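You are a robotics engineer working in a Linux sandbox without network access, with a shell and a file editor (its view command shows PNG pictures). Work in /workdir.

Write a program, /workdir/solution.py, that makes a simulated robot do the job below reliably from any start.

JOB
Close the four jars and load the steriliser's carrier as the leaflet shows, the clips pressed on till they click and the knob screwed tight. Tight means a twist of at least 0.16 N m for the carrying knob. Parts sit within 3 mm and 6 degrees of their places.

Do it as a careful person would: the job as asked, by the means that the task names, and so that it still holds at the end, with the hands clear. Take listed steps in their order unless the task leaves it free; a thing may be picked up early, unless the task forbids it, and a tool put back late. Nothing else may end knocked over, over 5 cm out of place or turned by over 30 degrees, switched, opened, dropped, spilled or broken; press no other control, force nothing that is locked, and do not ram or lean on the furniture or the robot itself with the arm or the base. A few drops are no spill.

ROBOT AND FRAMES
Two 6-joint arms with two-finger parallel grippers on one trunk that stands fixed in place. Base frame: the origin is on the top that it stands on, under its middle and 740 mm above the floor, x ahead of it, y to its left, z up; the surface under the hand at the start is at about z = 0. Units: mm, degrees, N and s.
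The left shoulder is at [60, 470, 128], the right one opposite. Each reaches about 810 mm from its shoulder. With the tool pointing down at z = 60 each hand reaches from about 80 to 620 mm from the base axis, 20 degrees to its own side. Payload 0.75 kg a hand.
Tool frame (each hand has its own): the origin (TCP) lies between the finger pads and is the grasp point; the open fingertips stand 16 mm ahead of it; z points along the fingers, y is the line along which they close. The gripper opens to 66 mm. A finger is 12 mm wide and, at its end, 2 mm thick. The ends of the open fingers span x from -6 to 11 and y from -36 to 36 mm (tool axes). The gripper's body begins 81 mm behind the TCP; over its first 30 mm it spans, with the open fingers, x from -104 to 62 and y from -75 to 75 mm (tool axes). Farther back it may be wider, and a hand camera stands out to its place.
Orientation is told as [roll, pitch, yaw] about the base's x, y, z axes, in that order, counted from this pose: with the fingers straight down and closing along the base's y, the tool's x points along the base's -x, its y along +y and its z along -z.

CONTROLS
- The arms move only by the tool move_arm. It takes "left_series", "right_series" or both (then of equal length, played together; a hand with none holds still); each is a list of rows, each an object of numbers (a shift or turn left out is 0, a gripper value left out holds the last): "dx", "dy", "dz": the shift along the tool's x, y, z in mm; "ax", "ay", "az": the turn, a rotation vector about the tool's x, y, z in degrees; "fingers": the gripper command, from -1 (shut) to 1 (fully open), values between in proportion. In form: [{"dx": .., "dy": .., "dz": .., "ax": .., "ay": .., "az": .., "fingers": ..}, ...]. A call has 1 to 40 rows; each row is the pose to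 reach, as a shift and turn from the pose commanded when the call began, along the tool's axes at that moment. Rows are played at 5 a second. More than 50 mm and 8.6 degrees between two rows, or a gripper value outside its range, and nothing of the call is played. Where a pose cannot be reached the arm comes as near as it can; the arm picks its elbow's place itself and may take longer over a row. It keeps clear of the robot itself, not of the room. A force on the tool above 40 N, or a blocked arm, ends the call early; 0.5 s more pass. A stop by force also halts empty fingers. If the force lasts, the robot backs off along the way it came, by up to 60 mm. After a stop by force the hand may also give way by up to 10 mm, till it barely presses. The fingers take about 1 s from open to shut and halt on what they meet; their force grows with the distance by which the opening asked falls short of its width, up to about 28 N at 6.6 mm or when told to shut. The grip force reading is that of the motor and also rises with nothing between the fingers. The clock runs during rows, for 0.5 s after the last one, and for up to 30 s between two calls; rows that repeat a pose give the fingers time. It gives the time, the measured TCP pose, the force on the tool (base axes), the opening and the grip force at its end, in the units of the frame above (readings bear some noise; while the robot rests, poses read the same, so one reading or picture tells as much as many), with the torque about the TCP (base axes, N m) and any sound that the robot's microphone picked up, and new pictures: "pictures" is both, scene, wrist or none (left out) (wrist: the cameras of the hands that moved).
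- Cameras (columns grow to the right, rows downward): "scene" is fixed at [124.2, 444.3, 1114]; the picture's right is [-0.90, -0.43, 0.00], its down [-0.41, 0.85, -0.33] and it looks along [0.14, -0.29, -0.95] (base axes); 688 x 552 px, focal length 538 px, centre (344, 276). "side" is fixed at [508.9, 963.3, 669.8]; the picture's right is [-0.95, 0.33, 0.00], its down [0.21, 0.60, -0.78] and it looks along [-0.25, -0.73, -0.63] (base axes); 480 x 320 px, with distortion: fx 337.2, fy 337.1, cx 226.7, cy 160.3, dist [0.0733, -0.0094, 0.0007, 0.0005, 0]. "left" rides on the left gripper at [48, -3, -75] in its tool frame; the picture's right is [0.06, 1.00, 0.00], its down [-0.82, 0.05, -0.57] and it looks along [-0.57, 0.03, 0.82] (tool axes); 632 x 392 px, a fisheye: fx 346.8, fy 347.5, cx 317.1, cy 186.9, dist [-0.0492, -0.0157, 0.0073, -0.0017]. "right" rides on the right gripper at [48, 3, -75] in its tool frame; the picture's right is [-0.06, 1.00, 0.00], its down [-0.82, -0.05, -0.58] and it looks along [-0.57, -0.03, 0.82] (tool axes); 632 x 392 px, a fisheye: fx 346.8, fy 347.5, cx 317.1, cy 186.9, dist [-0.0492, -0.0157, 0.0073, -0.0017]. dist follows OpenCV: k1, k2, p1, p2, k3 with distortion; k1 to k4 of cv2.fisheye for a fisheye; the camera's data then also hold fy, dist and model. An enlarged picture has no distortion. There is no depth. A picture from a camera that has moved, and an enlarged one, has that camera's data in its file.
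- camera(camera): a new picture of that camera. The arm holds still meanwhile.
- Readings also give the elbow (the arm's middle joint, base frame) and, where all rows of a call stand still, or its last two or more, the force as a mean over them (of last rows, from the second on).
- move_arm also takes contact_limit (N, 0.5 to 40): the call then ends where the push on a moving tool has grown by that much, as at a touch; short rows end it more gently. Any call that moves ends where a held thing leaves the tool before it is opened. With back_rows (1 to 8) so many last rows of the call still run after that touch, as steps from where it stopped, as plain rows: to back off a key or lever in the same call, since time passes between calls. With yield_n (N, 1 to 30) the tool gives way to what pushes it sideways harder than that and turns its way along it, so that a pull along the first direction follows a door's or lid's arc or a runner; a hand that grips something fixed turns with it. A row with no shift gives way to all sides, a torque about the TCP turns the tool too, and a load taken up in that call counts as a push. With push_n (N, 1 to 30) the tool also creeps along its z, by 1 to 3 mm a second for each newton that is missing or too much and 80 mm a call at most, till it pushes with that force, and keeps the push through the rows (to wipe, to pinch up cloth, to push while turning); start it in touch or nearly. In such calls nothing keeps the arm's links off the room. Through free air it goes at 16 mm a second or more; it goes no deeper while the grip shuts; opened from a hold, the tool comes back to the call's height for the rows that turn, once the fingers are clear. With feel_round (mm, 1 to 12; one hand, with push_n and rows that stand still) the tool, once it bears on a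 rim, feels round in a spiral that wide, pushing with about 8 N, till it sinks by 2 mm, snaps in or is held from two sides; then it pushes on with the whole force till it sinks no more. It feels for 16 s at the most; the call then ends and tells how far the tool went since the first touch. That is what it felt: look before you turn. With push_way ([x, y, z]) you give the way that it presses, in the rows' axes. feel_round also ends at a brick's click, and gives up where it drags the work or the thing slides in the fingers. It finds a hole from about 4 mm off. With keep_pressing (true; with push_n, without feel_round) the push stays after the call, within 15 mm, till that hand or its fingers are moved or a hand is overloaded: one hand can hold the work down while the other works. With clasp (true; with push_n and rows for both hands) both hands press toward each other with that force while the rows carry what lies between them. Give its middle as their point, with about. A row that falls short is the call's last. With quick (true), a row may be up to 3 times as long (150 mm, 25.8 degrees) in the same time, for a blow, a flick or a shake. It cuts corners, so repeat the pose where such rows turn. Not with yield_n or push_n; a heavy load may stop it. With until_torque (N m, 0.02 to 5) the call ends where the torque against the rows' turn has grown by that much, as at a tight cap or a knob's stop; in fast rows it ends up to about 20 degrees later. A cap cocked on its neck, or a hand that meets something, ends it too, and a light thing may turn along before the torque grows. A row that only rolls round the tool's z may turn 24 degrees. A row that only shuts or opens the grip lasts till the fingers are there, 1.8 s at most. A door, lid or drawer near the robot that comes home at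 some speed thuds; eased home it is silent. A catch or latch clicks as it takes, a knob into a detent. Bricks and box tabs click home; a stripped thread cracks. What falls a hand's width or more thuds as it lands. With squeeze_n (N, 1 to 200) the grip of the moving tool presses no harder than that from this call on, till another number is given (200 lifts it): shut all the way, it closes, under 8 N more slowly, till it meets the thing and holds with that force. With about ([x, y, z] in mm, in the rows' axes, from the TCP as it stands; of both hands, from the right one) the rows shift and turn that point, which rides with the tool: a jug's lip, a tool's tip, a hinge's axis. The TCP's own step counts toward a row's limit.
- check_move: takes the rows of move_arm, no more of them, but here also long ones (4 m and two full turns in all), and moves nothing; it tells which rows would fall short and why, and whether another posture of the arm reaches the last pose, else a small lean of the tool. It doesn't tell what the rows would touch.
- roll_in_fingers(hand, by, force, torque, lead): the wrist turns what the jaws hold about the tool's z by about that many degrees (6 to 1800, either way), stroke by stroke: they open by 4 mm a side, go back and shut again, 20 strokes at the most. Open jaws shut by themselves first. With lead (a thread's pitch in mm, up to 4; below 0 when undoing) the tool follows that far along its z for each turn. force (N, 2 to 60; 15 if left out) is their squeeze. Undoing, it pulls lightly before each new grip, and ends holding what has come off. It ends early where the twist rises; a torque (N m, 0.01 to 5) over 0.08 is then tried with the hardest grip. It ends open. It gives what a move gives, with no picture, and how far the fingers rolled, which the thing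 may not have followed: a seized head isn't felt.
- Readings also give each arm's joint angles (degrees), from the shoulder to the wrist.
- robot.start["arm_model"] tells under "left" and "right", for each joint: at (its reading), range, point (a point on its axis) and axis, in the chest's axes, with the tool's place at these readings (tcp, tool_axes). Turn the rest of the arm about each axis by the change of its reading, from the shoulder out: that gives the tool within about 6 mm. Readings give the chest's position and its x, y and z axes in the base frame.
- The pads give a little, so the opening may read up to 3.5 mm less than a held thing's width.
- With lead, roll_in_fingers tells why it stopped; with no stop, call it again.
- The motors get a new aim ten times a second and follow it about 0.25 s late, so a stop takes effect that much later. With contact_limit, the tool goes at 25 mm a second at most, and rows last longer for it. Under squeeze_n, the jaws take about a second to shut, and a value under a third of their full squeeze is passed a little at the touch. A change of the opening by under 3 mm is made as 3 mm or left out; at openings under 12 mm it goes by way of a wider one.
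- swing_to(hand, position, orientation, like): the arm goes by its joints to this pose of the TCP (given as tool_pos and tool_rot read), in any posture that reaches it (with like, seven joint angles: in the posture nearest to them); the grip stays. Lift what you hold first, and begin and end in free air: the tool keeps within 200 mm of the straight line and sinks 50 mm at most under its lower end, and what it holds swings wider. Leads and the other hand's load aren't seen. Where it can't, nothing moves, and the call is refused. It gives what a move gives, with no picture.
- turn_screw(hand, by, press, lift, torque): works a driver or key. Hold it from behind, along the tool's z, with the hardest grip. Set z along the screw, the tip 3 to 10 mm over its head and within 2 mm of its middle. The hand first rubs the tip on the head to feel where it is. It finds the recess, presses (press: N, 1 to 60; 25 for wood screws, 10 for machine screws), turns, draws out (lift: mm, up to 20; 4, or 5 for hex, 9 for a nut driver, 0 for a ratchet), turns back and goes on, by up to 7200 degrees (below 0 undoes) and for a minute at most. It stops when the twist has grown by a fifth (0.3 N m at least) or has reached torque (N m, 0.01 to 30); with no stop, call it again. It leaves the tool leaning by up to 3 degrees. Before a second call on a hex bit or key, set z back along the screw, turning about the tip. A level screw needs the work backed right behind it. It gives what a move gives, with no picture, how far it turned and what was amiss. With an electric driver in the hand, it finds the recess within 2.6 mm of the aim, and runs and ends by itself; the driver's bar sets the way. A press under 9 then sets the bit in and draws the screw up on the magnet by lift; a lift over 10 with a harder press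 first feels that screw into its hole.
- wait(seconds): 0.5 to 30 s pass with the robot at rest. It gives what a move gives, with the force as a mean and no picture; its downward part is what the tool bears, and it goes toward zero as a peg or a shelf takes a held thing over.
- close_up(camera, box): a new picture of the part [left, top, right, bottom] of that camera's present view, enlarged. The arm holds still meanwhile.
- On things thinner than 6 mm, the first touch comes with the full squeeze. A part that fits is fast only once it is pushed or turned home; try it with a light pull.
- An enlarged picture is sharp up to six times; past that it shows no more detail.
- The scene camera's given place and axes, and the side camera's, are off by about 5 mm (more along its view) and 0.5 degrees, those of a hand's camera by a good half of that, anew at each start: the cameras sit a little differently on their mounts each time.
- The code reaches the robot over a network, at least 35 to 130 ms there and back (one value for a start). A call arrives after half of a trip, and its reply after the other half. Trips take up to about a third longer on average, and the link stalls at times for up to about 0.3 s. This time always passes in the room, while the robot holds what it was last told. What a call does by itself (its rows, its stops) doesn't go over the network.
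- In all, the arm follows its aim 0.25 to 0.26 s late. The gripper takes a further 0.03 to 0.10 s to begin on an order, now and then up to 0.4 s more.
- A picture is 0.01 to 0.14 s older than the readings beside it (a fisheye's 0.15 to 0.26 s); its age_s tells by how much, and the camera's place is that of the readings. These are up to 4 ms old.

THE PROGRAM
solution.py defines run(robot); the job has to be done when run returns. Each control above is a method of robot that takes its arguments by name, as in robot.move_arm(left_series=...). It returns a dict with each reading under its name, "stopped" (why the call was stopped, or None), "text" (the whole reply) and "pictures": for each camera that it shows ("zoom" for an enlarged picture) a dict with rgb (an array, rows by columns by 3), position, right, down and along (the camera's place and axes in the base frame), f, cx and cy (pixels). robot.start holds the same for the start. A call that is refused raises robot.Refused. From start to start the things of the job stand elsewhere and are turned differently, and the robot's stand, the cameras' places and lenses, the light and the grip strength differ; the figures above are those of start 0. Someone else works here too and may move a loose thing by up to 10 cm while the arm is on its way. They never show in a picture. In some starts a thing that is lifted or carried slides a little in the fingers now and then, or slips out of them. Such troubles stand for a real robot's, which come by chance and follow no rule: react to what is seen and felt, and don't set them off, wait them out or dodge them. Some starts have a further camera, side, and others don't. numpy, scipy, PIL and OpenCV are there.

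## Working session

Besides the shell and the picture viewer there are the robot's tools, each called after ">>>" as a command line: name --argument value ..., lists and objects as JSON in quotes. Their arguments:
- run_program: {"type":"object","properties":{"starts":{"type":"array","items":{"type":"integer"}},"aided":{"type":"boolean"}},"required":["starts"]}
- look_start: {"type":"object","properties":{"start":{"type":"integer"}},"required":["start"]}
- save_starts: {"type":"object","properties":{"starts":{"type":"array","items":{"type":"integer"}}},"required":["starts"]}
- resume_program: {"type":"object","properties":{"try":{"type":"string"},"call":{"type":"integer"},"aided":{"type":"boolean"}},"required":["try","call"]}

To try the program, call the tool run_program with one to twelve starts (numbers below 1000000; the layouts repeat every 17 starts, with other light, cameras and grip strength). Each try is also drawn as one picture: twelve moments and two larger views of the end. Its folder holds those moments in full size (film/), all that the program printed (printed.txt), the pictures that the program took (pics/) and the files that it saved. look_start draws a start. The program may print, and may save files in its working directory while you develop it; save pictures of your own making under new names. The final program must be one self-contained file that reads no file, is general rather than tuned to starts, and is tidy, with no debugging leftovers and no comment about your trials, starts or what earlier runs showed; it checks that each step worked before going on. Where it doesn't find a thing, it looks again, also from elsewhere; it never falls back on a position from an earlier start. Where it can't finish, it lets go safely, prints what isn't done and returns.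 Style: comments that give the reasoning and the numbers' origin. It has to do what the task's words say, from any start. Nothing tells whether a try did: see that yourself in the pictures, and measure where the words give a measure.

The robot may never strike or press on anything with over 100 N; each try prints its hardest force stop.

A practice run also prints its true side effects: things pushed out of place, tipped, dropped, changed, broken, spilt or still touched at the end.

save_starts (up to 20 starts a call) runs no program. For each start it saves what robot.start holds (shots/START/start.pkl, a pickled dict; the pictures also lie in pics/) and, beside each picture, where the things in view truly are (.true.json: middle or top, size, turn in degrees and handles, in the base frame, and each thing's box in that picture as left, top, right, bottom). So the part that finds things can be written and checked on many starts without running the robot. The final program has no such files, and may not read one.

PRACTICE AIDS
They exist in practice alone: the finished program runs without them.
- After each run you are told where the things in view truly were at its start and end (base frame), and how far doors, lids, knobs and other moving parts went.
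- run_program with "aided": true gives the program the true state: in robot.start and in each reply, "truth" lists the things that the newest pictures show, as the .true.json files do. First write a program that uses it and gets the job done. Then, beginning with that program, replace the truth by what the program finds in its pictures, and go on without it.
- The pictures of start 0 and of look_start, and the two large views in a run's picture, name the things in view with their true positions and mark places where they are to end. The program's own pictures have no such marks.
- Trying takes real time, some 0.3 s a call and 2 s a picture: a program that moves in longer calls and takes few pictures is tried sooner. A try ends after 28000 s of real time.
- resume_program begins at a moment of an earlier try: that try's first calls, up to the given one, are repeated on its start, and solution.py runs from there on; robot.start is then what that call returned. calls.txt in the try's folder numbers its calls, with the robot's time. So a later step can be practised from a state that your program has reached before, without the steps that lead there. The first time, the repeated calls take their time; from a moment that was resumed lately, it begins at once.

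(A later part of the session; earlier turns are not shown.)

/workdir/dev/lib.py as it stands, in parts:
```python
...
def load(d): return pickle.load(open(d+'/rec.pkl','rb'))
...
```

```bash
cd /workdir; grep -v settle runs/026_start19/out.txt | cut -c1-170 | head -120; python3 -c "
import pickle;D=pickle.load(open('/tmp/det.pkl','rb'));print({k:len(v) for k,v in D.items()})"
```

```text
[441] plan [('right', 6, 60, [357.0, -106.0])] 2.87 2
[449] measure clip moved [ 0.31  0.11  0.02 -0.25  0.24 -0.42] score 0.71 seen 1.00
[453] gripped 26.9 31.2 off [-0.48  0.63 -1.07  0.08  0.07  0.12]
[454] in hand clip [ 0.2   0.   -0.43 -0.   -0.09  0.03] score 0.80 seen 0.23 change 0.04
[459] measure seal moved [-0.63 -0.62 -0.64  0.28 -0.31  0.59] score 0.77 seen 1.00
[460] in hand clip [-1.8   0.01  4.06  0.01 -1.05 -0.08] score 0.69 seen 0.25 change 0.54
[468] in hand clip [-0.58 -0.09  0.96  0.01 -0.39 -0.02] score 0.67 seen 0.25 change 0.09
[469]   down 20 [-0.54 -0.14 18.76] [-0.4, 1.3, 4.2] None []
[470]   down 14 [-0.06 -0.56 13.02] [0.3, 1.5, 3.1] None []
[471]   down 10 [-0.03 -0.76  9.25] [0.6, 2.2, 2.6] None []
[472]   down 6 [ 0.21 -0.4   4.67] [-0.6, 1.5, 3.6] None []
[473]   down 3 [-0.06 -0.72  2.11] [0.0, 2.2, 3.7] None []
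[474]   down 0 [ 0.25 -0.77  0.37] [-0.9, 1.2, 5.1] None []
[475]   down -2 [ 1.18 -0.09  0.34] [-0.7, 1.4, 7.1] None []
[476] in hand clip [ 1.27  0.01 -3.57  0.02 -3.29 -0.07] score 0.71 seen 0.24 change 0.38
[476]    truth spring clip [349.0, -100.0, 101.0] 91.0 2 [83.0, 118.0]
[477] press [ 1.38  0.1  -0.5 ] [-0.6, 2.1, 9.7] None []
[478] press [ 1.28 -0.03 -0.99] [-0.3, 1.2, 13.2] None []
[479] press [ 1.15  0.16 -1.81] [2.5, 3.4, 15.7] None ['heard: snap']
[480] press [ 1.25  0.16 -1.81] [0.6, 4.5, 19.8] None []
[481] press [ 1.44  0.18 -1.85] [-0.1, 5.8, 25.8] None []
[482] press [ 1.35  0.09 -1.94] [1.1, 4.5, 28.4] None []
[483] press [ 1.35  0.08 -1.95] [1.3, 3.3, 32.9] None []
[484] press [ 1.24 -0.04 -2.05] [1.6, 4.7, 35.2] None []
[485] in hand clip [-0.07 -0.02  0.19 -0.02 -1.86  0.12] score 0.73 seen 0.25 change 0.24
[490] measure clip moved [-2.75  0.06  0.48  0.44  0.25  0.03] score 0.77 seen 1.00
[490] PLACED [-2.75  0.06  0.48  0.44  0.25  0.03]
[490]    truth spring clip [349.0, -99.0, 99.0] 91.0 0 [82.0, 116.0]
[490]    truth glass lid [348.0, -100.0, 95.0] 176.0 0 [87.0, 104.0]
[490]    truth rubber seal [353.0, -95.0, 92.0] 48.0 0 [90.0, 94.0]
[490] plan [('right', 6, 60, [355.0, -13.0])] 2.71 2
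[493] measure clip moved [ 0.68 -0.15  0.56 -0.12  0.37 -0.03] score 0.72 seen 1.00
[497] gripped 26.7 31.2 off [-0.15 -0.67 -0.54 -0.03  0.21  0.01]
[498] in hand clip [-0.09  0.01 -0.2   0.   -0.19 -0.07] score 0.73 seen 0.23 change 0.17
[501] measure seal moved [-0.31  0.36 -3.53 -0.14 -0.   -0.  ] score 0.67 seen 1.00
[502] in hand clip [-1.92  0.    4.37  0.02 -1.17 -0.03] score 0.71 seen 0.23 change 0.60
[506] in hand clip [-0.44 -0.   -1.28 -0.01 -4.61  0.02] score 0.76 seen 0.23 change 0.70
[507]   down 20 [-0.12 -1.07 19.16] [0.0, 2.1, 3.7] None []
[508]   down 14 [ 0.16 -1.47 14.31] [0.2, 2.5, 3.4] None []
[509]   down 10 [-0.11 -1.25 10.43] [-0.5, 2.3, 4.5] None []
[510]   down 6 [-0.11  0.07  6.68] [0.9, 2.0, 2.5] None []
[511]   down 3 [ 0.02 -0.4   3.55] [1.0, 2.6, 4.4] None []
[512]   down 0 [ 0.46 -0.09  3.53] [0.5, 0.7, 6.9] None []
[513]   down -2 [0.71 0.13 2.97] [-1.2, 2.0, 7.5] None []
[514] in hand clip [ 1.82 -0.   -2.7   0.03  0.93 -0.01] score 0.76 seen 0.23 change 0.37
[514]    truth spring clip [349.0, -99.0, 99.0] 91.0 0 [82.0, 116.0]
[518] measure clip moved [-1.6  -1.31  2.66  0.29 -4.    0.16] score 0.74 seen 1.00
[518] LET GO [  -2.54   -0.84    2.32   -0.37    0.85 -179.81]
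[518]    truth spring clip [349.0, -99.0, 99.0] 91.0 0 [82.0, 116.0]
[529] press [1.09 1.49 1.08] [4.5, 8.1, 14.6] None []
[530] press [0.59 1.09 0.28] [5.0, 8.8, 18.8] None ['heard: snap']
[531] press [0.59 0.99 0.18] [2.3, 4.0, 20.5] None []
[532] press [0.59 0.99 0.18] [3.9, 6.5, 25.8] None []
[533] press [0.47 0.91 0.19] [-2.6, -3.4, 25.7] None []
[534] press [0.35 0.68 0.09] [-4.0, -6.1, 29.0] None []
[535] press [0.35 0.59 0.09] [-0.8, -1.7, 33.9] None []
[536] press [-2.36  2.62  0.6 ] [0.3, 1.1, 0.8] stopped (right hand): the force on the tool passed its limit at 43 N (the readings are from after the stop); the commanded
[541] measure clip moved [-2.25  0.7  -0.14 -1.06  0.99  0.15] score 0.65 seen 1.00
[541] PLACED [-2.25  0.7  -0.14 -1.06  0.99  0.15]
[541]    truth spring clip [349.0, -99.0, 99.0] 91.0 0 [82.0, 116.0]
[541]    truth glass lid [346.0, -6.0, 95.0] -129.0 0 [87.0, 104.0]
[541]    truth rubber seal [351.0, -8.0, 92.0] -44.0 0 [90.0, 94.0]
[541] plan [('right', 26, 30, [225.0, 117.0]), ('left', 4, 45, [190.0, 40.0]), ('right', 8, 0, [449.0, -101.0])] 5.25 38
[544] measure clip moved [ 0.6  -0.38 -0.19 -0.02 -0.09  0.17] score 0.74 seen 0.91
[550] gripped 10.9 30.9 off [ 0.13  0.3   0.13  0.05 -0.1  -0.31]
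[551] in hand clip [-0.14 -0.91 -0.31  0.4   0.23  0.44] score 0.82 seen 0.54 change 0.73
[554] in hand clip [ 0.12  0.13 -0.38 -0.16 -0.03 -0.08] score 0.83 seen 0.54 change 0.09
[558]   down -1.5 [0.03 0.37 0.42] [1.2, 1.5, 5.9] None []
[560] plan [('left', 4, 45, [190.0, 40.0]), ('right', 8, 0, [449.0, -101.0])] 3.36 4
[567] measure clip moved [-0.29 -0.21 -0.6   0.27  0.01 -0.13] score 0.67 seen 1.00
[571] gripped 26.9 30.8 off [ 0.1  -0.6  -0.57 -0.28  0.01 -0.15]
[572] in hand clip [-0.68  0.07  0.7   0.01  0.14 -0.33] score 0.71 seen 0.24 change 0.32
[575] in hand clip [-0.69 -0.    0.7   0.02  0.73 -0.01] score 0.74 seen 0.24 change 0.40
[581]   down -1.5 [ 0.01  0.54 -2.22] [1.7, 0.3, 4.4] None []
[583] plan [('right', 8, 0, [449.0, -101.0])] 1.12 2
[590] measure clip moved [-0.1   2.15  0.92 -0.46 -0.15 -0.28] score 0.78 seen 1.00
[594] gripped 13.2 31.1 off [ 0.54 -0.24 -1.94  0.35 -0.05 -0.13]
[595] in hand clip [ 0.72  0.21  0.01 -0.3  -0.2   0.34] score 0.76 seen 0.63 change 0.46
[598] measure seal moved [ 0.15  0.64 -1.68 -0.1  -0.11  0.75] score 0.73 seen 0.68
[599] in hand clip [ 0.08  0.14 -0.98  0.26  0.83 -0.12] score 0.79 seen 0.63 change 0.22
[603] in hand clip [ 0.52  0.26 -1.97  0.11 -1.09 -0.39] score 0.84 seen 0.62 change 0.41
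[604]   down 20 [ 0.78 -0.35 19.98] [16.4, 15.6, 2.7] None []
[605]   down 14 [ 0.77 -0.44 13.28] [16.1, 16.2, 3.1] None []
[606]   down 10 [ 0.88 -0.54  9.58] [14.6, 15.9, 3.4] None []
[607]   down 6 [ 0.38 -0.6   5.89] [15.8, 15.9, 2.2] None []
[608]   down 3 [ 0.5  -0.71  5.08] [9.4, 8.5, 0.0] None []
[609]   down 0 [ 0.46 -0.65  3.47] [14.1, 14.8, 3.8] None []
[610]   down -2 [ 0.43 -0.69  3.46] [13.2, 14.3, 6.8] None []
[611] in hand clip [-0.18 -0.08  1.19  0.03  1.27  0.17] score 0.81 seen 0.62 change 0.37
[611]    truth spring clip [444.0, -95.0, 100.0] -89.0 1 [83.0, 118.0]
[612] press [-0.01 -1.11  3.57] [-1.9, -1.1, 1.2] None []
[613] press [-0.03 -0.98  3.68] [0.6, -0.4, 4.8] None []
[614] press [-0.13 -0.88  3.28] [1.6, 1.9, 11.0] None []
[615] press [-0.12 -0.95  3.28] [5.5, 6.2, 17.4] None []
[616] press [-0.25 -0.97  3.19] [4.1, 4.6, 20.4] None []
[617] press [-0.25 -1.07  3.19] [-6.9, -7.6, 17.9] None []
[618] press [-0.57 -0.87  2.2 ] [3.2, 2.9, 28.5] None ['heard: snap']
[619] press [-0.24 -0.75  2.09] [9.3, 9.0, 33.5] None []
[620] in hand clip [-0.19 -0.07  1.01 -0.04  1.53  0.22] score 0.82 seen 0.62 change 0.31
[625] measure clip moved [-0.67 -0.49  1.21 -0.47 -0.18 -0.21] score 0.82 seen 1.00
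[625] PLACED [-0.67 -0.49  1.21 -0.47 -0.18 -0.21]
[625]    truth spring clip [443.0, -95.0, 99.0] -89.0 0 [82.0, 116.0]
[625]    truth glass lid [443.0, -95.0, 95.0] 81.0 0 [87.0, 104.0]
[625]    truth rubber seal [447.0, -100.0, 92.0] -44.0 0 [90.0, 94.0]
[625] real time 481 cpu 30
{18: 17, 19: 22, 20: 19, 22: 21, 23: 21, 24: 22, 25: 22, 29: 22, 32: 22, 33: 21}
```

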